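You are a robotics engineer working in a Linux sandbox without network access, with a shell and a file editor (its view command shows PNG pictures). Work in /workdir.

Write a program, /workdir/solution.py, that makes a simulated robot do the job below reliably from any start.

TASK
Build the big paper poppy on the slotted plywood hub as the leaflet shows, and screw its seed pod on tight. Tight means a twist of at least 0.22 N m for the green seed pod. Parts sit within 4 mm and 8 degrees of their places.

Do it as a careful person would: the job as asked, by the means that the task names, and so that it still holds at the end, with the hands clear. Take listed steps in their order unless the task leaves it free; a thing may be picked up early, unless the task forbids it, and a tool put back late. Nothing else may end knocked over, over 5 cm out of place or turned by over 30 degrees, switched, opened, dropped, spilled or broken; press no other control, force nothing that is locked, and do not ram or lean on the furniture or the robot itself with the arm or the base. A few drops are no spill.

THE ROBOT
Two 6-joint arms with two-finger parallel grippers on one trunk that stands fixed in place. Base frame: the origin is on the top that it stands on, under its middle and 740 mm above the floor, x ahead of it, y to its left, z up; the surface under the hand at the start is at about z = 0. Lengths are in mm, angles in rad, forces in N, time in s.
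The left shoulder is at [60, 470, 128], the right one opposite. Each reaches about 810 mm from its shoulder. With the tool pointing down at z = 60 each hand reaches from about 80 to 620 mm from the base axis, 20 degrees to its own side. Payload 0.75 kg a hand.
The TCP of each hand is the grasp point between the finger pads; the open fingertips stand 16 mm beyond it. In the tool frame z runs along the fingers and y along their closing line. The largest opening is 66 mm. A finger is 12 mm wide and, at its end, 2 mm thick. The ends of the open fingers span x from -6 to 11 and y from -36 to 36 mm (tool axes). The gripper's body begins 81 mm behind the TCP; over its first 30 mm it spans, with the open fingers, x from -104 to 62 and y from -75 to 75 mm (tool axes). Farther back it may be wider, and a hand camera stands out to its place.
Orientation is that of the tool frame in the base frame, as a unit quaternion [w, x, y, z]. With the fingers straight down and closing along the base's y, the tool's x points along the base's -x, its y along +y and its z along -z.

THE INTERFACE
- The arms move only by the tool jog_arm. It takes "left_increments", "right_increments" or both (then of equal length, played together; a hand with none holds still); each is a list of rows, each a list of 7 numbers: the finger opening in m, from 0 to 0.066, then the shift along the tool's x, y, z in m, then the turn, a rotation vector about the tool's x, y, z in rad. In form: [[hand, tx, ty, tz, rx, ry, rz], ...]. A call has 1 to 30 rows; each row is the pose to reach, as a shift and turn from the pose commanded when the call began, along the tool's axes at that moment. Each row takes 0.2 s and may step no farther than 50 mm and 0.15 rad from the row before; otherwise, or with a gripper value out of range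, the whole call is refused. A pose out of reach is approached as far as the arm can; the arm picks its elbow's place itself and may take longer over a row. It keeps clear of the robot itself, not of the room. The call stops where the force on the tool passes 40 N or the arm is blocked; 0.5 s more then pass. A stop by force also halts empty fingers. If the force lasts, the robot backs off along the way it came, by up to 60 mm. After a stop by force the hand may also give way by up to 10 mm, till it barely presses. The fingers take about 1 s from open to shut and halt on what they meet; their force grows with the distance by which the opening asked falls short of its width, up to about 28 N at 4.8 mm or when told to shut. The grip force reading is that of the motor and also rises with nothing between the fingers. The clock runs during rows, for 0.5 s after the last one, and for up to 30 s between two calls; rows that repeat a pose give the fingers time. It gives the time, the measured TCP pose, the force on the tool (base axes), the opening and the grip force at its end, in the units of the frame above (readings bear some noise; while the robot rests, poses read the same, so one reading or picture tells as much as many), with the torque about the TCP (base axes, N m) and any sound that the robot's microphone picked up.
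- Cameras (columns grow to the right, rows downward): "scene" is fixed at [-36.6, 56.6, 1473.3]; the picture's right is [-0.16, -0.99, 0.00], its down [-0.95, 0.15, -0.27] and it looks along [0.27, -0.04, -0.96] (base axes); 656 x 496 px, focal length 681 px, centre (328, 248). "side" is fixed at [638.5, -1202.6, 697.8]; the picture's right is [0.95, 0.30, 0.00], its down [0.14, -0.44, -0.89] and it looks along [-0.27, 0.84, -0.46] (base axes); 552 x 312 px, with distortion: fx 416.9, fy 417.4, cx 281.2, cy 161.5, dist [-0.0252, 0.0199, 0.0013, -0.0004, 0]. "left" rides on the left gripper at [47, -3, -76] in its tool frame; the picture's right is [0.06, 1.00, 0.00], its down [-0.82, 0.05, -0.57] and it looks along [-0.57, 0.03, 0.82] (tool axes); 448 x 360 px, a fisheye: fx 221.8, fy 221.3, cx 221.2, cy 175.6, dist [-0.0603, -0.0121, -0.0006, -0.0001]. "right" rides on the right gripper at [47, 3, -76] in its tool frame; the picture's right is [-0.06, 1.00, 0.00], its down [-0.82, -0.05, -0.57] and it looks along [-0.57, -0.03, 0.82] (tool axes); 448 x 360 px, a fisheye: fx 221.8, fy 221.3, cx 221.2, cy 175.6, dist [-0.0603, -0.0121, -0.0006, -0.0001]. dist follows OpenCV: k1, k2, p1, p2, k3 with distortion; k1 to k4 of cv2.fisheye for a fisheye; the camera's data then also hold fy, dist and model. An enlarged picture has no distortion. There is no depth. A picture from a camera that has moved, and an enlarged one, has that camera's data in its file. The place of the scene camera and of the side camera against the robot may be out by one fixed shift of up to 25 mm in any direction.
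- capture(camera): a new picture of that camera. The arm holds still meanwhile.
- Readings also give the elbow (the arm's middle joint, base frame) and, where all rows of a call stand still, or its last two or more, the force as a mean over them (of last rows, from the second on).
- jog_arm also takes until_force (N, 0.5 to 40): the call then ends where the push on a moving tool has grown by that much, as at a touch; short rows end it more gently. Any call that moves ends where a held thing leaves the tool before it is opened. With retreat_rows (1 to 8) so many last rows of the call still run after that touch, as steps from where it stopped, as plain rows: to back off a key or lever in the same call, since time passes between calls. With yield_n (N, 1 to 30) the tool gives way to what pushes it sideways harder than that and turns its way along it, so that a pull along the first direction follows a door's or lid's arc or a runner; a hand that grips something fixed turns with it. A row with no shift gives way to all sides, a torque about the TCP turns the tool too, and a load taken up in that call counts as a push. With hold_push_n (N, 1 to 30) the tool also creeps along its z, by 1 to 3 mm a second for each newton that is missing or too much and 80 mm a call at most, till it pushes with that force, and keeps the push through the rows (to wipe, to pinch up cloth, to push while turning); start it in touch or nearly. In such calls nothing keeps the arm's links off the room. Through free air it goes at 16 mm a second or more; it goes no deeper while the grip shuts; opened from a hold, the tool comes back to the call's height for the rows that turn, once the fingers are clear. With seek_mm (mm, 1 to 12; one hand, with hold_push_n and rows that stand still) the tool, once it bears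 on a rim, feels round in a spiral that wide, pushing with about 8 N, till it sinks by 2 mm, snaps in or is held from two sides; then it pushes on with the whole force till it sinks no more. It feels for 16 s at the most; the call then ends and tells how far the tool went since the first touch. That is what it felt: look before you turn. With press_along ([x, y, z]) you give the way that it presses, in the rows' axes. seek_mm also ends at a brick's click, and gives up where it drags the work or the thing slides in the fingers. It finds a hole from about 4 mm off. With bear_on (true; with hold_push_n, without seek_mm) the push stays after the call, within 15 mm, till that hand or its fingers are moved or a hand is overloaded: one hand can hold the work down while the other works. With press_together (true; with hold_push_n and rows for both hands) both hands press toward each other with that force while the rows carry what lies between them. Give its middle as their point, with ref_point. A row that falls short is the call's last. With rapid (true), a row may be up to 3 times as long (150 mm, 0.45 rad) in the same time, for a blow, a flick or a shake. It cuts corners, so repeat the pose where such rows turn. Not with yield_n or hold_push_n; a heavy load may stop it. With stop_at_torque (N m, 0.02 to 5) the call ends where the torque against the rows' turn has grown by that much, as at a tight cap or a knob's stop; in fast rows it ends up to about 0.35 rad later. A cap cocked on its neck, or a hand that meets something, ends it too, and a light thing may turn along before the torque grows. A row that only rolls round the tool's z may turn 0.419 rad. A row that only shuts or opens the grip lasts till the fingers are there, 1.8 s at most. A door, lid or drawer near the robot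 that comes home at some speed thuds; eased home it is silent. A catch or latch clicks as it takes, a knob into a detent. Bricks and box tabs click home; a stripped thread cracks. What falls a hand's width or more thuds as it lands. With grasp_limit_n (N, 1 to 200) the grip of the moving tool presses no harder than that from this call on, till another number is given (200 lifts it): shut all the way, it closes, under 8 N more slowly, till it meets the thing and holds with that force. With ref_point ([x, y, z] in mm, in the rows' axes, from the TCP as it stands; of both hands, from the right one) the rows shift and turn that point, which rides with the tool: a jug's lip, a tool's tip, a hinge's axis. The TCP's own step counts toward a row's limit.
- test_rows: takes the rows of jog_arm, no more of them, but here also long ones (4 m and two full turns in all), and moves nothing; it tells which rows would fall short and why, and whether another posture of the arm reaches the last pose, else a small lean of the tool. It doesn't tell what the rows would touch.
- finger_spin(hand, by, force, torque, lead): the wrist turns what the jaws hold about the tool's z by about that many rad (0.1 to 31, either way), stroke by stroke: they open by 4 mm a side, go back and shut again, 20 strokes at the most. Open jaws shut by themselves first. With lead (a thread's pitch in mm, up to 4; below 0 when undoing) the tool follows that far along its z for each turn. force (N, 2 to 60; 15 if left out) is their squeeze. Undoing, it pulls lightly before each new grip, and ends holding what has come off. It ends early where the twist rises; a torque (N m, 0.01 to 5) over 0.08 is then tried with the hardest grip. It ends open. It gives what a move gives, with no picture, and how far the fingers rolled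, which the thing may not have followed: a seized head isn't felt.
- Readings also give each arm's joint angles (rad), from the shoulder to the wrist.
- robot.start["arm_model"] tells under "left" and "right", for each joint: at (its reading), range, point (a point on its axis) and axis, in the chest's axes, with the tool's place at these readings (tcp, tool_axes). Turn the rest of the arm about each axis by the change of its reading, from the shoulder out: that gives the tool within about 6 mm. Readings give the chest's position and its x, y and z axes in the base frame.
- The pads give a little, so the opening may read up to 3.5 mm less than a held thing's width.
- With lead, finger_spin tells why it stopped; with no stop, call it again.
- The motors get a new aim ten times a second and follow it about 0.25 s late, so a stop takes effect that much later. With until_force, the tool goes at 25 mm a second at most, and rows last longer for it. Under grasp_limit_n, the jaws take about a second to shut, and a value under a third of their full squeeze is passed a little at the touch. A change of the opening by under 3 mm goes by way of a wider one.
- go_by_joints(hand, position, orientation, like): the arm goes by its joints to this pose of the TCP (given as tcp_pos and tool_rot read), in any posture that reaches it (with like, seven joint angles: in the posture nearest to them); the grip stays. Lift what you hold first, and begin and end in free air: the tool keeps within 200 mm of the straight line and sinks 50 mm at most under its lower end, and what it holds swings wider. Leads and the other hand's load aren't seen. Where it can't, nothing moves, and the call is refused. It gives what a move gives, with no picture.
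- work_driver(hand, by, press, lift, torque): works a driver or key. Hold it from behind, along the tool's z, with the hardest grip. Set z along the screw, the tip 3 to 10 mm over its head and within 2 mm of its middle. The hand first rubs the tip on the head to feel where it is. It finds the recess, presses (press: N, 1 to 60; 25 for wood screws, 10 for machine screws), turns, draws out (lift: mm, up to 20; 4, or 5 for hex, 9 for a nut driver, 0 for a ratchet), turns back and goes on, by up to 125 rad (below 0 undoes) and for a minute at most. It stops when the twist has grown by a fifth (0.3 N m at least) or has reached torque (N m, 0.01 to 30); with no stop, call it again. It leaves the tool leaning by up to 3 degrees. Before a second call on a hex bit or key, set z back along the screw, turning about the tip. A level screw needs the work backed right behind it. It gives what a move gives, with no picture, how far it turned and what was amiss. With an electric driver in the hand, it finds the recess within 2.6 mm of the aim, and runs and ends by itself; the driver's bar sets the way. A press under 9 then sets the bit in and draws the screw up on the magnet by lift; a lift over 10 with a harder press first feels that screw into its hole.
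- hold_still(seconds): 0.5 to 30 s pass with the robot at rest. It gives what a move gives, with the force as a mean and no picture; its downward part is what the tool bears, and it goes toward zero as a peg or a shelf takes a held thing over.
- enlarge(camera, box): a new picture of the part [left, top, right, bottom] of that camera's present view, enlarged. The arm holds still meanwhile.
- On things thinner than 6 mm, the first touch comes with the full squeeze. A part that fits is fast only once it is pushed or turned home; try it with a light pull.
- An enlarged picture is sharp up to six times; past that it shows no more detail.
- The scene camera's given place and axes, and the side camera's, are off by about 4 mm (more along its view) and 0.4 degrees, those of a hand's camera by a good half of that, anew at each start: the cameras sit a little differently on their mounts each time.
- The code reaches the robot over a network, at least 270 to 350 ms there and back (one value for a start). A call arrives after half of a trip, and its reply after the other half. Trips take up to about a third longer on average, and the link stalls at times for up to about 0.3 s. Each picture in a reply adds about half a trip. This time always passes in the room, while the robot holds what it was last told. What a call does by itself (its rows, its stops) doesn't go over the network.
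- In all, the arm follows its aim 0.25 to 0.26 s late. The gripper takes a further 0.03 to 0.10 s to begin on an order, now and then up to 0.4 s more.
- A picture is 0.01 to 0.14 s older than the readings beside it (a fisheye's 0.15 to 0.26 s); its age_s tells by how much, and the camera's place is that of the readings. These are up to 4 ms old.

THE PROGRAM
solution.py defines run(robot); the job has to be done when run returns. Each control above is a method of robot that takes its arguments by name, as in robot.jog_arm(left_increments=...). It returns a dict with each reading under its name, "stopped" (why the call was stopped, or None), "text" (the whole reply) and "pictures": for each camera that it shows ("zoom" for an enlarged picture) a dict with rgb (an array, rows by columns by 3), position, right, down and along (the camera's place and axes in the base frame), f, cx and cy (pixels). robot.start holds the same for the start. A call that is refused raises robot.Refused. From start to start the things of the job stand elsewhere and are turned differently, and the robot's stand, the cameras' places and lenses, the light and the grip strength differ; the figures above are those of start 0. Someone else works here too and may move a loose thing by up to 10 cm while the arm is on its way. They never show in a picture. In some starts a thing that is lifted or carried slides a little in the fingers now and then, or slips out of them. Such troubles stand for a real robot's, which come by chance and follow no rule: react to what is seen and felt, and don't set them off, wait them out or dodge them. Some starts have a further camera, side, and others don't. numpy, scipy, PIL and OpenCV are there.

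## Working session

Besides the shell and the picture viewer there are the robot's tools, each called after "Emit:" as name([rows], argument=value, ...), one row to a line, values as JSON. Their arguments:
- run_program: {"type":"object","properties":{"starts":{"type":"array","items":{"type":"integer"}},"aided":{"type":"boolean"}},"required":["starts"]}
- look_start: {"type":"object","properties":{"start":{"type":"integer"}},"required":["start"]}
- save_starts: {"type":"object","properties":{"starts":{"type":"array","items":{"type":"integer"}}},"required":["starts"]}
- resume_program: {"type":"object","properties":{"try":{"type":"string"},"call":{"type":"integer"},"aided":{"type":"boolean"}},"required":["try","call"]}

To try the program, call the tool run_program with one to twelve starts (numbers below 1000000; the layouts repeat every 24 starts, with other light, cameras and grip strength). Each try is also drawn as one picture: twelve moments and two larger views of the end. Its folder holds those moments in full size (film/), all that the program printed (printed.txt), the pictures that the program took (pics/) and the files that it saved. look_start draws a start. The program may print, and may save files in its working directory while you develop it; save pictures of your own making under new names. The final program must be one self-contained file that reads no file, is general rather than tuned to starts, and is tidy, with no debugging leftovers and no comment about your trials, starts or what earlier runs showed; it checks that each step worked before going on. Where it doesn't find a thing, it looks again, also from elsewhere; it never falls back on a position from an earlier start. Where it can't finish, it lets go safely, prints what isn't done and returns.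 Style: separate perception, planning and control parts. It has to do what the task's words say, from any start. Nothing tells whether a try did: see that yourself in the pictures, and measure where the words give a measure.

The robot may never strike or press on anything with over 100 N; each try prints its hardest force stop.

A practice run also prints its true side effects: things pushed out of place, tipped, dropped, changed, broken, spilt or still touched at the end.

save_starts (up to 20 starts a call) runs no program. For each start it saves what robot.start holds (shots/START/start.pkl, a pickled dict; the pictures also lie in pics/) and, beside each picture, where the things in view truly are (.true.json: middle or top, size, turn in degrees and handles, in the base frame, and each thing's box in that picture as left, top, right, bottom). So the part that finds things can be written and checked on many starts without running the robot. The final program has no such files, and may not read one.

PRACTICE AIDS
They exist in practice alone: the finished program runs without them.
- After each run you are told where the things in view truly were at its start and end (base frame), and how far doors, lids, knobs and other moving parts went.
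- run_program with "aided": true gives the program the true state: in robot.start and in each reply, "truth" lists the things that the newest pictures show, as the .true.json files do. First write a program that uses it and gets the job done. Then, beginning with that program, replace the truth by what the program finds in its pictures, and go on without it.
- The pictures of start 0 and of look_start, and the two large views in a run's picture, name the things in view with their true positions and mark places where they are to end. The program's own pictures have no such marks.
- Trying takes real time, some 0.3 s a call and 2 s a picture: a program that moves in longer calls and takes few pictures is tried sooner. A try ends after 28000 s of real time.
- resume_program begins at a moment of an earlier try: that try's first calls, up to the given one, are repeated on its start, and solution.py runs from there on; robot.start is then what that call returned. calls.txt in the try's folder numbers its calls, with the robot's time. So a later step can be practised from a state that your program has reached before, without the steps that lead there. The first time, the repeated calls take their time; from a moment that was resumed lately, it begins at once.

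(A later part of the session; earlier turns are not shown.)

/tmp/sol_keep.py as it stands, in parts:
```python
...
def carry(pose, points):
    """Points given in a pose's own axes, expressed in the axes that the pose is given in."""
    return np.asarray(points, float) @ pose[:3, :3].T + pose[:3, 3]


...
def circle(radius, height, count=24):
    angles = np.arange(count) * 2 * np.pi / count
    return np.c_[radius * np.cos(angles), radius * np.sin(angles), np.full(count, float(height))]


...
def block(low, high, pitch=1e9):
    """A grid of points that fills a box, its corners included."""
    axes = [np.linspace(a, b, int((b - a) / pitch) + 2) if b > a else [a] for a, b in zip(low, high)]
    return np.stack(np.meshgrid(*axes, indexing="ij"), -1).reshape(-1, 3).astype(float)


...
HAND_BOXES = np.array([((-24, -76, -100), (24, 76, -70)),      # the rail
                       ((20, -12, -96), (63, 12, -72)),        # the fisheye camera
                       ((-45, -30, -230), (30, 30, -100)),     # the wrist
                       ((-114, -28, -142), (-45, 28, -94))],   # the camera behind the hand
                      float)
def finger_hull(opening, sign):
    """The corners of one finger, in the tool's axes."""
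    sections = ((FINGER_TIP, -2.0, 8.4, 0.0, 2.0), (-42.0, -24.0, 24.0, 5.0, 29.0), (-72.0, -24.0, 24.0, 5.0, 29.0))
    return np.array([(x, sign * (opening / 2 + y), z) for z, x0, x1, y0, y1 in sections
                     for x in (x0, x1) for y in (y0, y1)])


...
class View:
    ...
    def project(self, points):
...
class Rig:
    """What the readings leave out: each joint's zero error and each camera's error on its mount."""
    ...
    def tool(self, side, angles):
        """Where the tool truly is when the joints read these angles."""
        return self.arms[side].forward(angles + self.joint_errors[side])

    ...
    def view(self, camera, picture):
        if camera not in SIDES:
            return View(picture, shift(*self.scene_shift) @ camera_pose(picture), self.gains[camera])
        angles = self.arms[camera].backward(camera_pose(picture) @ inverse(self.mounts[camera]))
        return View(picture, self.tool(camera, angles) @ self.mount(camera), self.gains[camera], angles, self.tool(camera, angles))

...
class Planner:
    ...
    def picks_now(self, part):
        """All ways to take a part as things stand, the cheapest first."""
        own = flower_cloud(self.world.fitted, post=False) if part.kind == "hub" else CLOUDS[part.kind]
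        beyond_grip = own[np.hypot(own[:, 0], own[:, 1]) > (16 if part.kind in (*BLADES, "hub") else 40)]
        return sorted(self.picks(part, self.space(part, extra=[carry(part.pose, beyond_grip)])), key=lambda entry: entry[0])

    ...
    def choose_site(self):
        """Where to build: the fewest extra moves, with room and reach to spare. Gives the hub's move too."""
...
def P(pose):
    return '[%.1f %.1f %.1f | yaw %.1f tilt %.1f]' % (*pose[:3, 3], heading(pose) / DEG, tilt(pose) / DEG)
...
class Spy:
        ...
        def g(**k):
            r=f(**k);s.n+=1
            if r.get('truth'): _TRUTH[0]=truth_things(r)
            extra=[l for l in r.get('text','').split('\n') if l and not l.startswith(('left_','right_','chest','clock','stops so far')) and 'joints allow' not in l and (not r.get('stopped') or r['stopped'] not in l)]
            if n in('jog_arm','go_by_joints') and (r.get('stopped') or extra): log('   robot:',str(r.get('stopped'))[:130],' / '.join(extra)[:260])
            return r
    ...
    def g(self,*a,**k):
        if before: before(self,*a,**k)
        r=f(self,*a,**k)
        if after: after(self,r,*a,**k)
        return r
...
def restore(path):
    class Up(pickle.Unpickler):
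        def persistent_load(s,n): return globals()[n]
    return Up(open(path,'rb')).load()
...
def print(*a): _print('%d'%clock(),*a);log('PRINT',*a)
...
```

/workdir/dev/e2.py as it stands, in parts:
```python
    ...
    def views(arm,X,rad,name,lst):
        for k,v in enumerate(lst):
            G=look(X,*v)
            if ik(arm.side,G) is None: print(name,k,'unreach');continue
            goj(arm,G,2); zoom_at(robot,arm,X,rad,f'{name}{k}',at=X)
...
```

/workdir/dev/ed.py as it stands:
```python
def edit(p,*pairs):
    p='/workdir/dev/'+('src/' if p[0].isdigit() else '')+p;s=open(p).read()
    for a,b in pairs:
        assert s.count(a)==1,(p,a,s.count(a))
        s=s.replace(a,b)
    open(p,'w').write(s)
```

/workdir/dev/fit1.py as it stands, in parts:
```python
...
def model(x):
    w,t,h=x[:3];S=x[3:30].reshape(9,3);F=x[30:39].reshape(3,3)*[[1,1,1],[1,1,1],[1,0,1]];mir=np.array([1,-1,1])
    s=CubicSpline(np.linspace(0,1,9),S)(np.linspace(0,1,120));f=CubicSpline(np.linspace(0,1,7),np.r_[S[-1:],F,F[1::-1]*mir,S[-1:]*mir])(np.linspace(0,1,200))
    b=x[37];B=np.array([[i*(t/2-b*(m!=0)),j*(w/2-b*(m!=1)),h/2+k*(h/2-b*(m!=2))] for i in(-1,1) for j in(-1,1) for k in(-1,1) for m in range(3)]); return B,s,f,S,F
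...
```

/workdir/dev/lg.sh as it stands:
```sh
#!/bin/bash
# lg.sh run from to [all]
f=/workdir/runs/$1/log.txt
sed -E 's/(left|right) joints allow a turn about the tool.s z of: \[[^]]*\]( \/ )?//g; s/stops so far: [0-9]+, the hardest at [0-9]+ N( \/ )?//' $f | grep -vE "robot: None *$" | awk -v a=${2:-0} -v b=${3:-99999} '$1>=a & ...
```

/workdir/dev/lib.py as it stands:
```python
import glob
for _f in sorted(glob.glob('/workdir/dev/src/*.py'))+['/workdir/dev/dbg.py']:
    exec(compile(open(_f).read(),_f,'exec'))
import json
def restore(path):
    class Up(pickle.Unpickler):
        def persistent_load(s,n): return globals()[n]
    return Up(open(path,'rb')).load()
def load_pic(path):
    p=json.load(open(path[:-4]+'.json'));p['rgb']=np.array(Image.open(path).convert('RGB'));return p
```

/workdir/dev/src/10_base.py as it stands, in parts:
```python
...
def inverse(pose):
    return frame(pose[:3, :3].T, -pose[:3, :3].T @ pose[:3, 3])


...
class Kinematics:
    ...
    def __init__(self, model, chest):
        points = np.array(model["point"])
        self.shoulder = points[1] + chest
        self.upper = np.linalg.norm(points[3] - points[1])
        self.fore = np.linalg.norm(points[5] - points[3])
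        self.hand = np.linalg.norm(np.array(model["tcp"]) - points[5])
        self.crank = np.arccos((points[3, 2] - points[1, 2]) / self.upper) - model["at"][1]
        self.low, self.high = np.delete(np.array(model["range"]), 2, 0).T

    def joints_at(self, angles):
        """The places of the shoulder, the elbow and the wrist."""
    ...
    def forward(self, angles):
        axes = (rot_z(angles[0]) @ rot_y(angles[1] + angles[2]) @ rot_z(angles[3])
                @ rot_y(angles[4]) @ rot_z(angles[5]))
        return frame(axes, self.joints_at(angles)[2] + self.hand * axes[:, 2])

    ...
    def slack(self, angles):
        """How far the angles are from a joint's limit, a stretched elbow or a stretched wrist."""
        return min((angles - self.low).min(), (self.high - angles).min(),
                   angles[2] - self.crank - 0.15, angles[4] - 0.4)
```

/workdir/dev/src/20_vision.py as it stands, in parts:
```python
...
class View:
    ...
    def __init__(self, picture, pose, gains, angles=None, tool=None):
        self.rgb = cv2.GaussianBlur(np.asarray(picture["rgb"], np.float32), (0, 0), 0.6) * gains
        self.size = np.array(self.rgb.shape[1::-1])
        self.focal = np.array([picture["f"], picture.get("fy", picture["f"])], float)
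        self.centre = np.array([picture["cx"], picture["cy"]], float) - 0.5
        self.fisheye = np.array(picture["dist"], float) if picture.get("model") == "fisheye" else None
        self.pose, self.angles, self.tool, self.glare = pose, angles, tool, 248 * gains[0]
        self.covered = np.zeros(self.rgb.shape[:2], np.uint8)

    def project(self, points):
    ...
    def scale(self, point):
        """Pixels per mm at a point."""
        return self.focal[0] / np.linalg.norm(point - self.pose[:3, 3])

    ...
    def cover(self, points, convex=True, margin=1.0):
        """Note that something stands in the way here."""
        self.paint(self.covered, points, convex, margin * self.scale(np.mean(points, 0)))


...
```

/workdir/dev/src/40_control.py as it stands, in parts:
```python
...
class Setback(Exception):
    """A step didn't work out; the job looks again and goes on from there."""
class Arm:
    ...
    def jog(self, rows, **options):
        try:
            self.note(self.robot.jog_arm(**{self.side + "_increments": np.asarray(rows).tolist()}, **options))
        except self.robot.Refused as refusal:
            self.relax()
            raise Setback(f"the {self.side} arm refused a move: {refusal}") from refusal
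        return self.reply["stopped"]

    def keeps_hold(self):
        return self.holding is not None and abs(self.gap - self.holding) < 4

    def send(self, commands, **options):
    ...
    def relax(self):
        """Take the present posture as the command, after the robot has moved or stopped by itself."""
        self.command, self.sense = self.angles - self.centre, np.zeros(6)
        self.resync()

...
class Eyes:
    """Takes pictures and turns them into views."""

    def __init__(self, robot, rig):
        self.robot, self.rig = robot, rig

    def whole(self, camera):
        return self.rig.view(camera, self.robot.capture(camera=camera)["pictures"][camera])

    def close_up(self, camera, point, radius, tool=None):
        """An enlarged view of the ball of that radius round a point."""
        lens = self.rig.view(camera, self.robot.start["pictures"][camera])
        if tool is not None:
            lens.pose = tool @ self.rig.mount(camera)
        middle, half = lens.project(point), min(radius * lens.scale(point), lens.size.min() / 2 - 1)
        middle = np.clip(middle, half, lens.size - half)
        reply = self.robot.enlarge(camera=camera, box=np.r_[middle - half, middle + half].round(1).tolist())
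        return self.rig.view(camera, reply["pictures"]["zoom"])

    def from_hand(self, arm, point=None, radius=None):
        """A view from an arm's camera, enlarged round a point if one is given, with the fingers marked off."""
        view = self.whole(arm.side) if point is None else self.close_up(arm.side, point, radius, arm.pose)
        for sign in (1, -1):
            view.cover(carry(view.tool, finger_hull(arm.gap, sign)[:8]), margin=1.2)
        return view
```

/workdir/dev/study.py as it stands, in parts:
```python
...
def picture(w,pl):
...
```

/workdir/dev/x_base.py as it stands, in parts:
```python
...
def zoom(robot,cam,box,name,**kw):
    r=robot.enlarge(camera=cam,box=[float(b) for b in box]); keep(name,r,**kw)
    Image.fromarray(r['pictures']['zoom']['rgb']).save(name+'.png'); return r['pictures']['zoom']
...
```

```bash
cd /workdir/dev; cat src/24_search.py; cat study.py
```

```text
# What a pixel shows ...
UNKNOWN, TABLE, PALE, CRIMSON, SCARLET, ORANGE, BLACK, LIME, BROWN = range(9)
# ... and how well that agrees with each shade that a part's figure is drawn in.
AGREEMENT = {name: np.array(row, np.float32) for name, row in {
    "large": (0, -1.5, -1.5, 1.0, 1.0, -0.3, 0, 0, 0),
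    "small": (0, -1.5, -1.0, -0.3, 1.0, 1.0, 0, 0, 0),
    "black": (0, -1.5, -1.5, -0.2, -0.2, -0.5, 1.0, -1.0, 0),
    "wood": (0, -1.5, 1.0, 0, 0, 0, 0, 0, 0),
    "slot": (0, -3.0, -4.0, 0, 0, 0, 4.0, 0, 4.0),
    "anthers": (0, -1.0, 0, -1.0, -1.0, -0.5, 0.2, 0.5, 1.0),
    "green": (0, -0.7, -0.3, -1.0, -1.0, -1.0, -0.3, 1.0, 0),
    "card": (0, -1.5, 0, 0, 0, 0, 0, 0, 0),
    "table": (0, 1.0, -0.5, 0, 0, 0, 0, 0, 0),
    "clear": (0, 1.0, 0.6, 0, 0, 0, -0.7, 0, 0),
    "halo": (0, 0.3, 0, -0.2, -0.2, -0.2, -0.2, -0.2, 0)}.items()}
SHADES = list(AGREEMENT)
TABLE_COLOUR = np.array([130.0, 168.0, 160.0])
PLAIN_COLOURS = np.float32([TABLE_COLOUR] * 3 + [(200, 40, 30)] * 3 + [(40, 40, 40), (150, 200, 90), TABLE_COLOUR])

Patch = namedtuple("Patch", "points shade convex")
Match = namedtuple("Match", "score pose clash")


def hue_saturation_value(rgb):
    hue, saturation, value = cv2.split(cv2.cvtColor(np.ascontiguousarray(rgb, np.float32) / 255, cv2.COLOR_RGB2HSV))
    return (hue + 60) % 360 - 60, saturation, value


def white_balance(picture):
    """The gains that give the table top its usual colour in a camera's pictures."""
    hue, saturation, value = hue_saturation_value(picture["rgb"])
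    table = (hue > 125) & (hue < 215) & (saturation > 0.12) & (value > 0.2)
    return (TABLE_COLOUR / np.median(picture["rgb"][table], 0) if table.sum() > 200 else np.ones(3)).astype(np.float32)


def classify(rgb, glare, spot=0):
    """The material at each pixel; warm patches up to spot pixels wide that are darker than all round are brown."""
    hue, saturation, value = hue_saturation_value(rgb)
    paper = (hue > -25) & (value > 0.3) & (((hue < 24) & (saturation > 0.45))
                                           | ((hue < 45) & (saturation > 0.5) & (rgb[..., 0] > glare)))
    green = (hue > np.where(rgb[..., 0] < 0.7 * glare, 55, 66)) & (hue <= 125)
    warm = (hue > 20) & (hue < 66) & ~green & (saturation > 0.27)
    sunken = value < 0.8 * cv2.morphologyEx(value, cv2.MORPH_CLOSE, np.ones((spot, spot), np.uint8)) if spot else False
    rules = ((TABLE, (hue > 125) & (hue < 215) & (saturation > 0.11) & (value > 0.23)),
             (BROWN, warm & sunken & (value > 0.2)),
             (CRIMSON, paper & (hue < 5.5)), (SCARLET, paper & (hue < 9)), (ORANGE, paper),
             (LIME, green & (saturation > 0.15) & (value > 0.3)),
             (BROWN, warm & (value > 0.26) & (value < 0.5)),
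             (BLACK, value < 0.41))
    return np.select([mask for _, mask in rules], [material for material, _ in rules], PALE).astype(np.uint8)


def plain(view):
    """The view in flat colours, without shadows or grain for an outline to catch on."""
    flat = copy.copy(view)
    flat.rgb = cv2.GaussianBlur(PLAIN_COLOURS[classify(view.rgb, view.glare)], (0, 0), 1.0)
    return flat


def petal_figure(kind):
    blade = BLADES[kind]
    return [Patch(blade.border, "black", False), Patch(blade.coloured, kind, False), Patch(PEG_CORNERS, "black", True)]


FIGURES = {"large": petal_figure("large"), "small": petal_figure("small"),
           "ring": [Patch(drum(RING_RADIUS, 0, 8), "anthers", True), Patch(circle(RING_CORE, RING_TOP), "black", True)],
           "pod": [Patch(np.concatenate([circle(*ring) for ring in POD_PROFILE]), "green", True)]}


def flower_figure(fitted):
    """The hub with what has been fitted to it."""
    figure = [Patch(drum(HUB_RADIUS, 0, HUB_TOP, 36), "wood", True)]
    figure += [Patch(carry(slot, rectangle(*SLOT_HALF, HUB_TOP - SLOT_FLOOR)), "slot", True) for slot in SLOTS]
    figure += [Patch(drum(BOSS_RADIUS, HUB_TOP, BOSS_TOP), "wood", True)]
    return figure + [patch._replace(points=carry(pose, patch.points))
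                     for place, (kind, pose) in RESTING.items() if place in fitted for patch in FIGURES[kind]]


def leaflet_face(top=LEAFLET_HEIGHT, half=LEAFLET_HALF):
    return np.array([(z * np.tan(LEAFLET_LEAN), y, z) for y, z in ((half, 0), (half, top), (-half, top), (-half, 0))])


class Chart:
    """A view redrawn as a map of the materials on a level plane; rows run along y and columns along x."""

    def __init__(self, view, low, high, height=10.0, pitch=2.0):
        self.eye, self.low, self.height, self.pitch = view.pose[:3, 3], np.array(low, float), height, pitch
        x, y = np.meshgrid(np.arange(low[0], high[0], pitch), np.arange(low[1], high[1], pitch))
        pixels = view.project(np.dstack([x, y, np.full_like(x, height, dtype=float)]))
        steep = np.hypot(x - self.eye[0], y - self.eye[1]) < 2 * (self.eye[2] - height)
        self.material = classify(view.colours(pixels), view.glare, int(28 / pitch)) * (view.shows(pixels) & steep)

    @classmethod
    def around(cls, view, point, radius, height=10.0):
        return cls(view, point[:2] - radius, point[:2] + radius, height)

    def cells(self, points):
        """Where points in space appear on the chart."""
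        rays = points - self.eye
        reach = (self.height - self.eye[2]) / np.minimum(rays[:, 2:], -20.0)
        return (self.eye[:2] + reach * rays[:, :2] - self.low) / self.pitch

    def point(self, cell, height):
        """The point at some height that appears in a cell."""
        ray = np.r_[self.low + np.multiply(cell, self.pitch), self.height] - self.eye
        return self.eye + ray * (height - self.eye[2]) / ray[2]

    def polygons(self, figure, pose):
        for patch in figure:
            corners = np.rint(self.cells(carry(pose, patch.points)) * 8).astype(np.int32)
            yield cv2.convexHull(corners)[:, 0] if patch.convex else corners

    def region(self, figure, pose, margin):
        mask = np.zeros_like(self.material)
        for polygon in self.polygons(figure, pose):
            cv2.fillPoly(mask, [polygon], 1, shift=3)
            cv2.polylines(mask, [polygon], True, 1, int(2 * margin / self.pitch), shift=3)
        return mask > 0

    def without(self, mask):
        """The chart with a region that is accounted for taken off."""
        rest = copy.copy(self)
        rest.material = self.material * ~mask
        return rest

    def less(self, figure, pose, margin=5.0):
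        return self.without(self.region(figure, pose, margin))

    def match(self, figure, pose, reach):
        """Shift a figure by up to reach mm to where it agrees best; a score of 1 is full agreement."""
        polygons = list(self.polygons(figure, pose))
        halo, play = int(8 / self.pitch), int(reach / self.pitch)
        corner = np.concatenate(polygons).min(0) // 8 - halo
        size = np.concatenate(polygons).max(0) // 8 + halo + 2 - corner
        drawing = np.full(size[::-1], 255, np.uint8)
        for polygon, patch in zip(polygons, figure):
            cv2.fillPoly(drawing, [(polygon - 8 * corner).astype(np.int32)], SHADES.index(patch.shade), shift=3)
        near = cv2.erode(drawing, cv2.getStructuringElement(cv2.MORPH_ELLIPSE, (2 * halo + 1,) * 2)) < 255
        drawing[near & (drawing == 255)] = SHADES.index("halo")
        window = cv2.warpAffine(self.material, np.c_[np.eye(2), play - corner], tuple(map(int, size + 2 * play)),
                                flags=cv2.INTER_NEAREST, borderValue=UNKNOWN)
        layers = [(AGREEMENT[SHADES[k]], (drawing == k).astype(np.float32)) for k in np.unique(drawing)[:-1]]
        full = sum(weights.max() * mask.sum() for weights, mask in layers)
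        scores = sum(cv2.matchTemplate(weights[window], mask, cv2.TM_CCORR) for weights, mask in layers)
        ramp = np.abs(np.arange(-play, play + 1)) * 1e-6 * full
        _, top, _, (column, row) = cv2.minMaxLoc(scores - ramp - ramp[:, None])
        under = window[row:row + size[1], column:column + size[0]]
        clash = -sum((np.minimum(weights, 0)[under] * mask).sum() for weights, mask in layers)
        nearness = (self.eye[2] - carry(pose, figure[0].points)[:, 2].mean()) / (self.eye[2] - self.height)
        return Match(top / full, shift(*(np.array([column, row]) - play) * self.pitch * nearness) @ pose, clash / full)

    def search(self, figure, poses, reach, turns=(0,)):
        """The best match among some poses, refined by small turns about the figure's middle."""
        best = max((self.match(figure, pose, reach) for pose in poses), key=lambda match: match.score)
        middle = shift(*carry(best.pose, figure[0].points.mean(0)))
        return max((self.match(figure, middle @ frame(rot_z(turn * DEG)) @ inverse(middle) @ best.pose, min(reach, 20 + reach / 10))
                    for turn in turns), key=lambda match: match.score)


def headings(point, span, step):
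    return [frame(rot_z(yaw * DEG), point) for yaw in np.arange(-span / 2, span / 2, step)]


def search_leaflet(chart):
    front = rectangle(40, LEAFLET_HALF + 50) + (-40, 0, 0)
    figure = [Patch(np.r_[front, leaflet_face(120, LEAFLET_HALF + 50)], "table", True), Patch(leaflet_face(160), "card", True)]
    return chart.search(figure, headings((550, 0, 0), 60, 5), 300, range(-3, 4))


def board_figure(half):
    return [Patch(rectangle(*half, BOARD_TOP), "wood", True)]


def search_boards(chart):
    """Both boards; either size is tried first, since petals may hide which is which."""
    tries = []
    for halves in (BOARD_HALVES, BOARD_HALVES[::-1]):
        rest, matches = chart, {}
        for half in halves:
            figure = [Patch(rectangle(half[0] + 15, half[1] + 15), "table", True)] + board_figure(half)
            matches[half] = rest.search(figure, headings((300, 0, 0), 180, 10), 600, range(-6, 7, 2))
            rest = rest.less(board_figure(half), matches[half].pose)
        tries.append(matches)
    best = max(tries, key=lambda matches: sum(match.score for match in matches.values()))
    return [Board(match.pose, half) for half, match in best.items() if match.score > 0.25]


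def search_round(chart, kind, point, reach):
    """The ring or the pod."""
    surround = Patch(circle((RING_RADIUS if kind == "ring" else POD_RADIUS) + 10, 8), "clear", True)
    return chart.search([surround] + FIGURES[kind], [shift(*point[:2])], reach)


def search_flower(chart, fitted, point, reach):
    alike = all((slot in fitted) == ((slot + 2) % 8 in fitted) for slot in range(8))
    return chart.search(flower_figure(fitted), headings((*point[:2], 0), 90 if alike else 360, 7.5), reach, (-4, -2, 0, 2, 4))


def search_petals(chart):
    """The kinds and matches of all petals on a chart, the plainest first."""
    found, tried = [], np.zeros_like(chart.material)
    for _ in range(16):
        paper = np.isin(chart.material, (CRIMSON, SCARLET, ORANGE)) & (tried == 0)
        _, depth, _, cell = cv2.minMaxLoc(cv2.distanceTransform(paper.astype(np.uint8), cv2.DIST_L2, 3))
        if depth * chart.pitch < 10:
            break
        matches = {}
        for kind, blade in BLADES.items():
            poses = [pose for yaw in np.arange(0, 360, 15) * DEG
                     for pose in (blade.lying(yaw), frame(rot_z(yaw) @ rot_y(SOCKET_PITCH), (0, 0, BOARD_TOP)))]
            middles = [carry(pose, blade.middle) for pose in poses]
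            poses = [shift(*(chart.point(cell, middle[2]) - middle)) @ pose for pose, middle in zip(poses, middles)]
            matches[kind] = chart.search(FIGURES[kind], poses, 44, (-9, -6, -3, 0, 3, 6, 9))
        kind = max(matches, key=lambda kind: matches[kind].score * np.ptp(BLADES[kind].border[:, 1]))
        if matches[kind].score > 0.3:
            found.append((kind, matches[kind]))
            chart = chart.less(FIGURES[kind], matches[kind].pose)
        cv2.circle(tried, cell, int(depth), 1, -1)
    return sorted(found, key=lambda item: -item[1].score)
exec(open('/workdir/dev/lib.py').read())
import sys
T=pickle.load(open('truth.pkl','rb'))
st=pickle.load(open('/workdir/shots/0/start.pkl','rb'));rig=Rig(st)
def world_of(n):
    w=World()
    for t in T[n]:
        nm=t['name'];p=truth_pose(t)
        if 'hub' in nm: w.hub=Part('hub',p)
        elif 'board' in nm: w.boards.append(Board(p,(t['size'][0]/2,t['size'][1]/2)))
        elif 'petal' in nm: w.loose.append(Part(nm.split()[0],p))
        elif nm=='leaflet': w.leaflet=p@frame(rot_z(np.pi/2))@shift(-82,0,0)
        elif 'ring' in nm or 'pod' in nm: w.loose.append(Part(nm.split()[-1],shift(*p[:3,3])))
    g=np.zeros((800,450),bool);g[60:740,30:420]=True;g[:160,300:]=False;w.ground=g
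    if w.leaflet is None: w.leaflet=shift(530,0,0)
    return w
def picture(w,pl):
    im=np.full((330,560,3),255,'u1')
    def dots(pts,col):
        for x,y,z in pts:
            u,v=int(280-y/2.5),int(290-x/2.5)
            if 0<=u<559 and 0<=v<329: im[v:v+2,u:u+2]=col
    dots(fixture_cloud(w),(190,190,190))
    for p in w.loose+[w.hub]: dots(carry(p.pose,pl.cloud(p)),dict(large=(200,0,0),small=(255,150,0),ring=(0,0,0),pod=(0,180,0),hub=(120,80,0))[p.kind])
    if pl.site is not None: dots(carry(pl.site,flower_cloud(range(8))[::3]),(0,100,255))
    return im
if __name__=='__main__':
  for n in map(int,sys.argv[1:]):
    rs=np.random.RandomState(n);w=world_of(n%24);pl=Planner(rig,w);log=[];tm=[];h0=w.hub.pose[:2,3].copy()
    for k in range(30):
        if not w.open_places(): break
        if n>=24 and k==(n//24*3+n)%9:
            for _ in range(200):
                p=rs.choice(w.loose+[w.hub]);q=shift(*rs.uniform(-75,75,2))@p.pose
                if p.kind in BLADES: q=shift(*q[:2,3])@BLADES[p.kind].lying(heading(q)+rs.uniform(-.5,.5))
                c=carry(q,pl.cloud(p))
                if plan_gap(c,pl.space(p).points)>8 and min(np.linalg.norm(q[:2,3]-a.shoulder[:2]) for a in rig.arms.values())<600 and c[:,0].min()>-40: p.pose=q;log.append('['+p.kind+']');break
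        t0=time.time();m=pl.next_move();tm.append(time.time()-t0)
        if k==0: Image.fromarray(picture(w,pl)).save(f'/tmp/pl{n}.png')
        if m is None: log.append('STUCK');Image.fromarray(picture(w,pl)).save(f'/tmp/stuck{n}.png');break
        if m.place is None: m.part.pose=shift(*rs.normal(0,2,2))@m.goal;log.append('%s:%s>(%d,%d)%.1f'%(m.side[0],m.part.kind[0],*m.goal[:2,3],m.cost))
        else: w.hub.pose=shift(*rs.normal(0,1.5,2))@w.hub.pose@frame(rot_z(rs.normal(0,.015)));w.fitted.add(m.place);w.loose.remove(m.part);log.append(m.side[0].upper()+str(m.place)[0]+('(%.1f)'%m.cost if m.cost>1 else ''))
    print(n,len(log),'t%.0f/%.0f'%(max(tm),sum(tm)),' '.join(log),flush=True)
```

```bash
cd /workdir/runs; ls 024_start7/*.pkl | tail -3; cat 024_start7/printed.txt | tail -22; grep -n "PLAN\|onward\|inspected\|SURVEY" 024_start7/log.txt | tail -24 | cut -c1-200; cat 024_start3/printed.txt | tail -22
```

```text
024_start7/state0343.pkl
024_start7/state0344.pkl
024_start7/state0345.pkl
467 Setback: the right arm stopped: stopped in row 8 (right hand): the held thing left the tool; the commanded pose is now the measured one.
682 Setback: no arm can get on from here.
682 Setback: no arm can get on from here.
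682 Setback: no arm can get on from here.
682 Setback: no arm can get on from here.
682 Setback: no arm can get on from here.
682 Setback: no arm can get on from here.
682 Setback: no arm can get on from here.
682 Setback: no arm can get on from here.
682 Not done: 1 x small petal not fitted, 1 x stamen ring not fitted, 1 x seed pod not fitted, the seed pod is not screwed tight.
202: 562 SURVEY 10 missing [] hub [292.8 30.4 -0.3 | yaw -23.0 tilt 0.0]
203: 562 PLAN right small [213.4 -378.2 3.9 | yaw -15.0 tilt 41.0]->7 [303.3 4.4 3.7 | yaw -68.0 tilt 0.0] cost 0.6 lean 12
205: 567   inspected [213.2 -372.3 4.8 | yaw -14.9 tilt 40.7] T[210.8 -375.1 3.3 | yaw -15.0 tilt 41.0]
206: 567 PLAN right small [213.2 -372.3 4.8 | yaw -14.9 tilt 40.7]->7 [303.3 4.4 3.7 | yaw -68.0 tilt 0.0] cost 0.6 lean 12
233: 625 SURVEY 11 missing [] hub [293.2 31.1 -0.3 | yaw -22.6 tilt 0.0]
234: 625 PLAN right small [473.2 -464.7 3.9 | yaw 129.0 tilt 41.0]->1 [319.1 41.8 3.7 | yaw 22.4 tilt 0.0] cost 0.9 lean 12
236: 633   inspected [474.1 -460.8 4.9 | yaw 129.7 tilt 41.1] T[471.4 -462.9 3.3 | yaw 130.0 tilt 41.0]
237: 633 PLAN right small [474.1 -460.8 4.9 | yaw 129.7 tilt 41.1]->1 [319.1 41.8 3.7 | yaw 22.4 tilt 0.0] cost 0.9 lean 12
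258: 682 SURVEY 12 missing [] hub [292.7 32.0 -0.5 | yaw -22.1 tilt 0.0]
259: 682 PLAN None
262: 682 SURVEY 13 missing [] hub [292.7 32.0 -0.5 | yaw -22.1 tilt 0.0]
263: 682 PLAN None
266: 682 SURVEY 14 missing [] hub [292.7 32.0 -0.5 | yaw -22.1 tilt 0.0]
267: 682 PLAN None
270: 682 SURVEY 15 missing [] hub [292.7 32.0 -0.5 | yaw -22.1 tilt 0.0]
271: 682 PLAN None
274: 682 SURVEY 16 missing [] hub [292.7 32.0 -0.5 | yaw -22.1 tilt 0.0]
275: 682 PLAN None
278: 682 SURVEY 17 missing [] hub [292.7 32.0 -0.5 | yaw -22.1 tilt 0.0]
279: 682 PLAN None
282: 682 SURVEY 18 missing [] hub [292.7 32.0 -0.5 | yaw -22.1 tilt 0.0]
283: 682 PLAN None
286: 682 SURVEY 19 missing [] hub [292.7 32.0 -0.5 | yaw -22.1 tilt 0.0]
287: 682 PLAN None
349 Setback: the large petal can't be fitted as it sits in the fingers.
554 Setback: the large petal can't be fitted as it sits in the fingers.
803 Setback: the fingers have landed on something.
840 Setback: the small petal can't be fitted as it sits in the fingers.
895 Setback: the small petal can't be fitted as it sits in the fingers.
1018 Setback: the fingers have landed on something.
1051 Setback: the fingers have landed on something.
1087 Setback: the small petal can't be fitted as it sits in the fingers.
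1147 Setback: the small petal can't be fitted as it sits in the fingers.
1205 Setback: the small petal can't be fitted as it sits in the fingers.
1260 Setback: the small petal can't be fitted as it sits in the fingers.
1312 Setback: the fingers have landed on something.
1347 Setback: the small petal can't be fitted as it sits in the fingers.
1378 Not done: 1 x small petal not fitted, 1 x stamen ring not fitted, 1 x seed pod not fitted, the seed pod is not screwed tight.
```

```bash
cd /workdir/dev; cat > a_st.py <<'E'
from study import *
b,st=restore('/workdir/runs/024_start7/state0345.pkl')
pl=b.planner;w=b.world
for p in w.loose: print(p.kind,P(p.pose))
print(w.fitted,P(w.hub.pose))
site,mv=pl.choose_site();print('site',site is not None and P(site),mv)
for p in w.loose:
    pk=pl.picks_now(p);print(p.kind,len(pk),[(round(c,1),s,g.fits,round(np.degrees(np.arccos(-g.tool[2,2])))) for c,s,g in pk[:8]])
Image.fromarray(picture(w,pl)).resize((1120,660)).save('/workdir/v/out.png')
E
python3 a_st.py; ./lg.sh 024_start7 440 530
```

```text
ring [173.8 -285.5 0.0 | yaw 0.0 tilt 0.0]
pod [520.3 -28.0 0.0 | yaw 0.0 tilt 0.0]
small [166.9 -15.4 3.9 | yaw -111.0 tilt 41.0]
{0, 1, 2, 3, 4, 6, 7} [292.7 32.0 -0.5 | yaw -22.1 tilt 0.0]
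site [292.7 32.0 -0.5 | yaw -22.1 tilt 0.0] None
ring 97 [(0.0, 'right', True, 0), (0.0, 'right', True, 0), (0.0, 'right', True, 0), (0.0, 'right', True, 0), (0.0, 'right', True, 0), (0.0, 'right', True, 0), (0.0, 'right', True, 0), (0.0, 'right', True, 0)]
pod 11 [(np.float64(0.9), 'right', True, 20), (np.float64(0.9), 'right', True, 20), (np.float64(1.0), 'right', True, 20), (np.float64(1.0), 'right', True, 20), (np.float64(1.0), 'right', True, 20), (np.float64(1.1), 'right', True, 20), (np.float64(1.4), 'right', True, 20), (1.9, 'right', True, 30)]
small 0 []
 440 SURVEY 8 missing [] hub [293.2 27.5 0.6 | yaw -23.3 tilt 0.0]
 440 PLAN right small [155.2 -92.9 3.9 | yaw -123.0 tilt 41.0]->1 [319.2 37.8 4.6 | yaw 21.7 tilt 0.0] cost 1.4 lean 20
 452   inspected [159.1 -88.2 3.5 | yaw -124.3 tilt 41.0] T[157.3 -93.2 3.3 | yaw -124.0 tilt 41.0]
 452 PLAN right small [159.1 -88.2 3.5 | yaw -124.3 tilt 41.0]->1 [319.2 37.8 4.6 | yaw 21.7 tilt 0.0] cost 1.4 lean 20
 459   close_in [-0.0, 0.1, 0.2]
 460   sink [ 145.5 -108.6   33.3] [0.6 0.3 2.2]
 462   gap 15.10 30.20
 464    robot: stopped in row 8 (right hand): the held thing left the tool; the commanded pose is now the measured one 
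 467 PRINT Setback: the right arm stopped: stopped in row 8 (right hand): the held thing left the tool; the commanded pose is now the measured one.
 469 STEP call 226 fitted ['0', '2', '4', '6']
 480 SURVEY 9 missing [] hub [293.2 27.5 0.6 | yaw -23.3 tilt 0.0]
 480 PLAN right small [527.5 -208.2 3.9 | yaw 138.0 tilt 41.0]->3 [282.8 53.5 4.6 | yaw 111.7 tilt 0.0] cost 0.9 lean 12
 490   inspected [516.5 -202.8 2.6 | yaw 138.4 tilt 27.2] T[514.0 -205.6 2.7 | yaw 136.0 tilt 28.0]
 490 PLAN right small [516.5 -202.8 2.6 | yaw 138.4 tilt 27.2]->3 [282.8 53.5 4.6 | yaw 111.7 tilt 0.0] cost 0.6 lean 12
 505   close_in [0.8, 1.2, 2.4] [-0.5, -1.8, -1.4] [0.6, 1.4, 1.5] [-1.0, -0.9, 0.3] [-0.8, 1.2, 0.4]
 506   sink [ 502.2 -189.1   36. ] [0.9 0.3 1.8]
 508   gap 14.90 30.00
 513   grip True (-0.3 -1.2 -0.5 deg, -0.73 0.19 -1.25 mm) T[271.6 69.9 52.5 | yaw 113.0 tilt 0.0] [273.0 74.5 55.2 | yaw 112.1 tilt 1.8]
 513   offset [21.5  0.5 46.6] kin [21.9  0.8 51.6]
 522   close_in [2.8, 1.2, 3.3] [-0.3, -0.8, -0.6] [-0.1, 0.4, 1.5]
 522   offset [ 0.8 -1.  21. ] kin [ 0.4 -0.  21.5]
 525   close_in [-0.3, 0.1, 0.3]
 525   offset [ 0.6 -0.9 19.9] kin [ 0.1  0.1 20.2]
```

View /workdir/v/out.png

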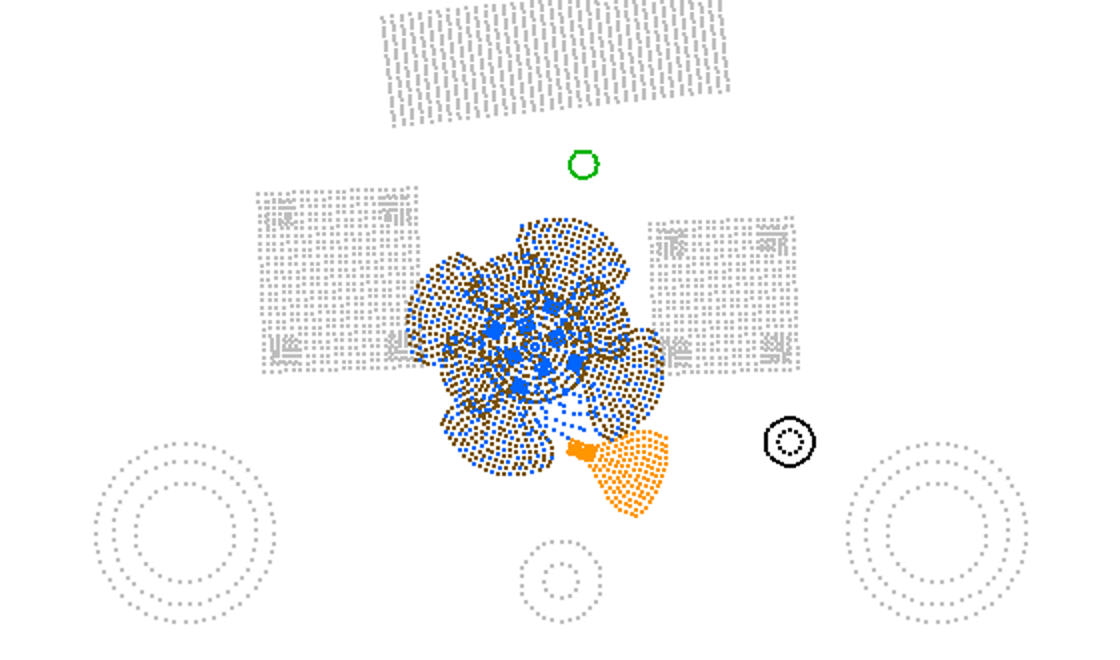

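```bash
cd /workdir/dev; cat > a_mask.py <<'E'
from lib import *
st=pickle.load(open('/workdir/shots/3/start.pkl','rb'));rig=Rig(st)
import glob
ims=[]
for f in sorted(glob.glob('/workdir/runs/024_start3/pics/*right*.png'))[:2]+sorted(glob.glob('/workdir/runs/024_start3/pics/*zoom*.png'))[40:41]: print(f)
v=rig.view('right',st['pictures']['right'])
im=np.clip(v.rgb,0,255).astype('u1').copy();im=cv2.resize(im,None,fx=2,fy=2,interpolation=cv2.INTER_CUBIC)
for sg in(1,-1):
    h=finger_hull(66,sg)
    for pts,col in((h[:8],(255,0,0)),(h[4:],(255,255,0))):
        u=v.project(carry(v.tool,pts))*2;cv2.polylines(im,[cv2.convexHull(u.astype(np.int32))],True,col,1)
u=v.project(carry(v.tool,block(*HAND_BOXES[0],6)))*2
for p in u: cv2.circle(im,tuple(map(int,p)),1,(0,0,255),-1)
Image.fromarray(im).save('/workdir/v/out.png')
E
python3 a_mask.py; grep -n "sight_held" ../runs/024_start3/log.txt | awk '{print $1,$3,$4}' | head -40 | tr '\n' ';'
```

```text
/workdir/runs/024_start3/pics/000_right.png
/workdir/runs/024_start3/pics/244_zoom.png
23: f011_sight_held sh0.68/74;52: f016_sight_held sh1.00/42;53: f017_sight_held sh1.00/36;58: f019_sight_held sh1.00/42;59: f020_sight_held sh1.00/36;115: f034_sight_held sh0.42/21;117: f035_sight_held sh0.42/27;119: f036_sight_held sh0.45/30;121: f037_sight_held sh0.49/32;125: f038_sight_held sh0.42/23;140: f041_sight_held sh0.89/39;141: f042_sight_held sh0.81/30;146: f044_sight_held sh1.00/39;147: f045_sight_held sh1.00/33;152: f047_sight_held sh1.00/39;153: f048_sight_held sh1.00/34;176: f055_sight_held sh1.00/35;177: f056_sight_held sh1.00/30;206: f065_sight_held sh0.32/17;208: f066_sight_held sh0.49/29;210: f067_sight_held sh0.52/30;212: f068_sight_held sh0.51/30;216: f069_sight_held sh0.52/41;231: f072_sight_held sh0.50/24;233: f073_sight_held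 sh0.55/31;234: f074_sight_held sh0.83/25;239: f076_sight_held sh0.60/35;240: f077_sight_held sh0.74/25;265: f084_sight_held sh0.65/35;266: f085_sight_held sh1.00/26;296: f094_sight_held sh0.69/40;297: f095_sight_held sh1.00/30;343: f106_sight_held sh0.59/35;344: f107_sight_held sh0.62/15;351: f109_sight_held sh0.54/30;366: f112_sight_held sh1.00/39;367: f113_sight_held sh1.00/30;374: f115_sight_held sh1.00/39;375: f116_sight_held sh1.00/30;391: f119_sight_held sh0.67/38;
```

View /workdir/v/out.png

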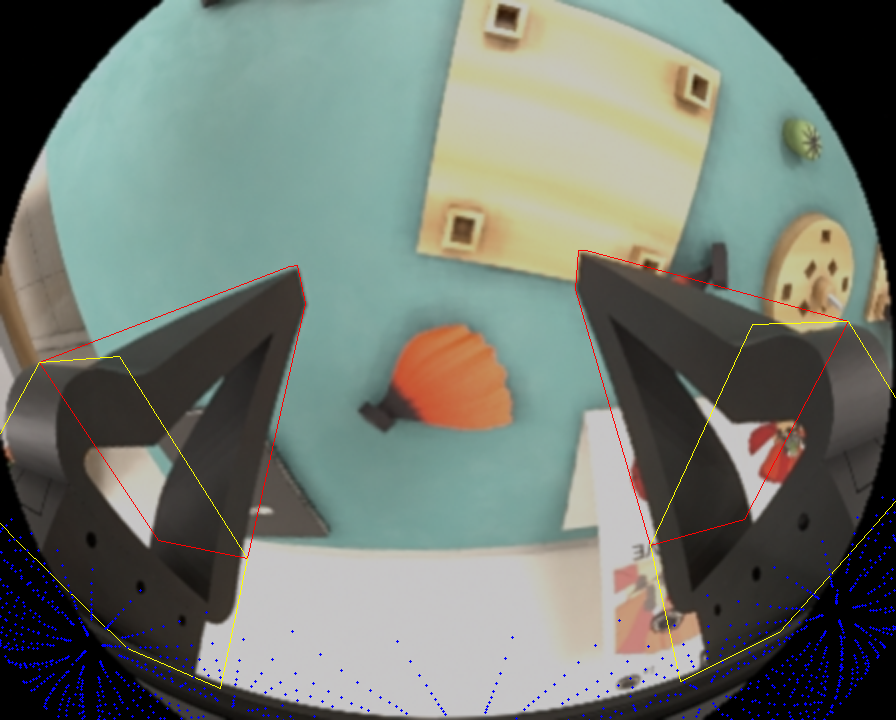

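```bash
cd /workdir/dev; cat ed.py; cat > p1.py <<'E'
from ed import edit
edit('10_base.py',
('''        self.low, self.high = np.delete(np.array(model["range"]), 2, 0).T
''','''        self.low, self.high = np.delete(np.array(model["range"]), 2, 0).T
        self.high[2] = min(self.high[2], 2.87)  # folded farther, the hand meets the upper arm
'''),
('''        """How far the angles are from a joint's limit, a stretched elbow or a stretched wrist."""
        return min((angles - self.low).min(), (self.high - angles).min(),
                   angles[2] - self.crank - 0.15, angles[4] - 0.4)
''','''        """How far the angles are from a joint's limit, a stretched elbow or wrist, or the arm's own foot."""
        slack = min((angles - self.low).min(), (self.high - angles).min(), angles[2] - self.crank - 0.15, angles[4] - 0.4)
        if angles[2] < 2.2:
            return slack
        x, y, z = carry(inverse(self.forward(angles)), (*self.shoulder[:2], 26))
        return min(slack, (np.linalg.norm((x, max(abs(y) - 31, 0), z + 54)) - 172) / 120)
'''))
edit('20_vision.py',
('''        self.covered = np.zeros(self.rgb.shape[:2], np.uint8)
''','''        self.covered = np.full(self.rgb.shape[:2], self.fisheye is not None, np.uint8)
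        cv2.circle(self.covered, tuple(map(int, self.centre)), int(0.98 * self.focal[0]), 0, -1)
'''))
edit('40_control.py',
('''            self.relax()
            raise Setback(f"the {self.side} arm refused a move: {refusal}") from refusal
        return self.reply["stopped"]
''','''            self.relax()
            raise Setback(f"the {self.side} arm refused a move: {refusal}") from refusal
        if "out of reach" in self.reply["text"]:
            self.relax()
            raise Setback(f"the {self.side} arm can't reach there")
        return self.reply["stopped"]
'''),
('''        middle, half = lens.project(point), min(radius * lens.scale(point), lens.size.min() / 2 - 1)
        middle = np.clip(middle, half, lens.size - half)
''','''        half = radius * lens.scale(point)
        if half > self.WIDEST:
            return self.whole(camera)
        middle = np.clip(lens.project(point), half, lens.size - half)
'''),
('''    """Takes pictures and turns them into views."""
''','''    """Takes pictures and turns them into views."""

    WIDEST = 125  # half the width, in pixels, of the widest part of a picture that gains by enlarging
'''),
('''            view.cover(carry(view.tool, finger_hull(arm.gap, sign)[:8]), margin=1.2)
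''','''            view.cover(carry(view.tool, finger_hull(arm.gap, sign)[:8]), margin=1.2)
            carriage = block((-24, arm.gap / 2 + 5, -72), (24, arm.gap / 2 + 45, -42), 12) * (1, sign, 1)
            view.cover(carry(view.tool, carriage), margin=0.5)
'''))
E
python3 p1.py; ls ../runs/024_start3/pics | head -5; python3 - <<'E'
import json,glob
import numpy as np
from PIL import Image
for f in sorted(glob.glob('/workdir/runs/024_start3/pics/*zoom.json'))[8:26]:
    j=json.load(open(f));print(Image.open(f[:-5]+'.png').size,round(j['f']),end='; ')
E
```

```text
def edit(p,*pairs):
    p='/workdir/dev/'+('src/' if p[0].isdigit() else '')+p;s=open(p).read()
    for a,b in pairs:
        assert s.count(a)==1,(p,a,s.count(a))
        s=s.replace(a,b)
    open(p,'w').write(s)
000_left.json
000_left.png
000_right.json
000_right.png
000_scene.json
(448, 448) 430; (448, 448) 487; (448, 448) 375; (448, 448) 194; (448, 448) 136; (448, 448) 244; (448, 448) 333; (448, 448) 211; (448, 448) 511; (448, 448) 201; (448, 448) 236; (448, 448) 510; (448, 448) 239; (448, 448) 140; (448, 448) 196; (448, 448) 141; (448, 448) 141; (448, 448) 145; 
```

```bash
cd /workdir/dev; ./lg.sh 024_start10 640 2000 | grep -v "close_in" | tail -48
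```

```text
 934   offset [ 0.  -0.5 14.4] kin [ 0.3 -0.5 14.4]
 937   sink [0.2 0.  7.4] [ 0.7 -1.8 12.4]
 937   let go [0.2 0.  7.4] [ 0.7 -1.8 12.4]
 940   confirm pod (0.1 -0.4 0.0 deg, -0.89 -0.23 6.58 mm) T[235.0 47.0 58.0 | yaw -100.0 tilt 0.0]
 940 STEP call 475 fitted ['0', '1', '2', '3', '4', '5', '6', '7', 'pod', 'ring']
 951 SURVEY 18 missing [] hub [236.8 44.6 -0.3 | yaw 2.9 tilt 0.0]
 966   pod height 8.26 [236.3 43.8 -0.8 | yaw 3.0 tilt 0.0] T[235.0 47.0 58.0 | yaw -100.0 tilt 0.0]
 972   sink [236.6  43.1  82. ] [-0.5 -0.5  1.7]
 975   gap 32.40 26.90
 977   bear_down [236.7  44.   82. ] [ 0.8 -1.4  9.5]
 979   roll 2.75 (0.4, 1.25) {'stop_at_torque': 0.16} stopped False j6 -0.02 Mz 0.02 [ 0.4 -0.4 14.3] z 81.25
 982   roll 2.75 (0.4, 1.25) {'stop_at_torque': 0.16} stopped False j6 2.73 Mz 0.12 [ 0.7 -1.3  7.7] z 80.51
 989   pod height 6.52 [237.2 44.7 -0.7 | yaw 2.9 tilt 0.0] T[236.0 47.0 57.0 | yaw -54.0 tilt 0.0]
 993   gap 32.60 26.90
 995   bear_down [236.5  46.3  80. ] [-0.7  1.9  8.4]
 997   roll 2.75 (0.4, 1.25) {'stop_at_torque': 0.16} stopped False j6 -0.02 Mz 0.08 [-1.9 -0.6  8.7] z 79.34
 999   roll 2.75 (0.4, 1.25) {'stop_at_torque': 0.16} stopped False j6 2.73 Mz 0.09 [ 1.  -1.1 13.1] z 78.51
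1007   pod height 5.37 [236.3 46.8 -0.8 | yaw 2.6 tilt 0.0] T[235.0 50.0 55.0 | yaw -9.0 tilt 0.0]
1011   gap 32.40 26.80
1013   bear_down [236.4  47.1  79.3] [ 0.5 -2.5 16.7]
1015   roll 2.75 (0.4, 1.25) {'stop_at_torque': 0.16} stopped False j6 -0.01 Mz 0.04 [ 0.5 -0.4 15.7] z 78.29
1017   roll 2.75 (0.4, 1.25) {'stop_at_torque': 0.16} stopped False j6 2.73 Mz 0.09 [ 1.3 -3.1 12.5] z 77.14
1024   pod height 4.26 [236.4 48.1 -0.8 | yaw 2.7 tilt 0.0] T[235.0 51.0 54.0 | yaw 36.0 tilt 0.0]
1035   gap 32.50 27.00
1036   bear_down [236.1  48.7  78.4] [ 0.6 -1.5 17.3]
1039   roll 2.75 (0.4, 1.25) {'stop_at_torque': 0.16} stopped False j6 -0.01 Mz 0.13 [ 0.3 -2.  18.2] z 77.61
1041   roll 2.75 (0.4, 1.25) {'stop_at_torque': 0.16} stopped False j6 2.74 Mz 0.06 [ 0.3 -1.2 15.9] z 76.96
1048   pod height 2.99 [236.1 49.1 -0.7 | yaw 2.6 tilt 0.0] T[235.0 51.0 53.0 | yaw 82.0 tilt 0.0]
1053   gap 32.80 27.20
1054   bear_down [235.4  51.1  76.5] [ 0.1 -0.9 14.9]
1057   roll 2.75 (0.4, 1.25) {'stop_at_torque': 0.16} stopped False j6 -0.01 Mz 0.09 [ 1.  -4.5 14.2] z 75.72
1059   roll 2.75 (0.4, 1.25) {'stop_at_torque': 0.16} stopped False j6 2.74 Mz 0.11 [-1.2  0.4 17.2] z 74.96
1066   pod height 2.15 [235.5 49.2 -1.1 | yaw 2.6 tilt 0.0] T[234.0 52.0 52.0 | yaw 127.0 tilt 0.0]
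1071   gap 32.60 27.20
1072   bear_down [235.7  49.2  75.1] [ 0.6 -2.  16.8]
1079   roll 2.75 (0.1, 1.25) {'stop_at_torque': 0.16} stopped False j6 -0.01 Mz 0.07 [-0.2 -1.3 18.4] z 74.01
1085   roll 2.75 (0.1, 1.25) {'stop_at_torque': 0.16} stopped False j6 2.74 Mz 0.10 [ 0.4 -2.3 15.4] z 72.80
1093   pod height 1.09 [235.8 50.1 -0.9 | yaw 2.6 tilt 0.0] T[235.0 53.0 51.0 | yaw 173.0 tilt 0.0]
1097   gap 32.60 27.20
1098   bear_down [235.3  51.5  75. ] [ 1.5 -2.3 16.4]
1105   roll 2.75 (0.1, 1.25) {'stop_at_torque': 0.16} stopped False j6 -0.01 Mz 0.06 [ 0.7 -1.  14.7] z 73.99
1105    robot: stopped in row 23 (left hand): the torque grew by the amount asked; the commanded pose is now the measured one 
1111   roll 2.75 (0.1, 1.25) {'stop_at_torque': 0.16} stopped True j6 2.12 Mz -0.11 [-0.1  0.7 -0.7] z 73.01
1114   bear_down [235.3  51.7  73. ] [-1.   0.3 19.9]
1114    robot: stopped in row 5 (left hand): the torque grew by the amount asked; the commanded pose is now the measured one 
1116   roll 0.60 (0.04,) {'stop_at_torque': 0.29} stopped True j6 2.24 Mz -0.11 [-0.5  0.2  1.4] z 67.55
1124   pod height 0.04 [235.4 51.6 -0.7 | yaw 3.4 tilt 0.0] T[234.0 54.0 50.0 | yaw -108.0 tilt 0.0]
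1136 PRINT The poppy is built and its seed pod is tight.
```

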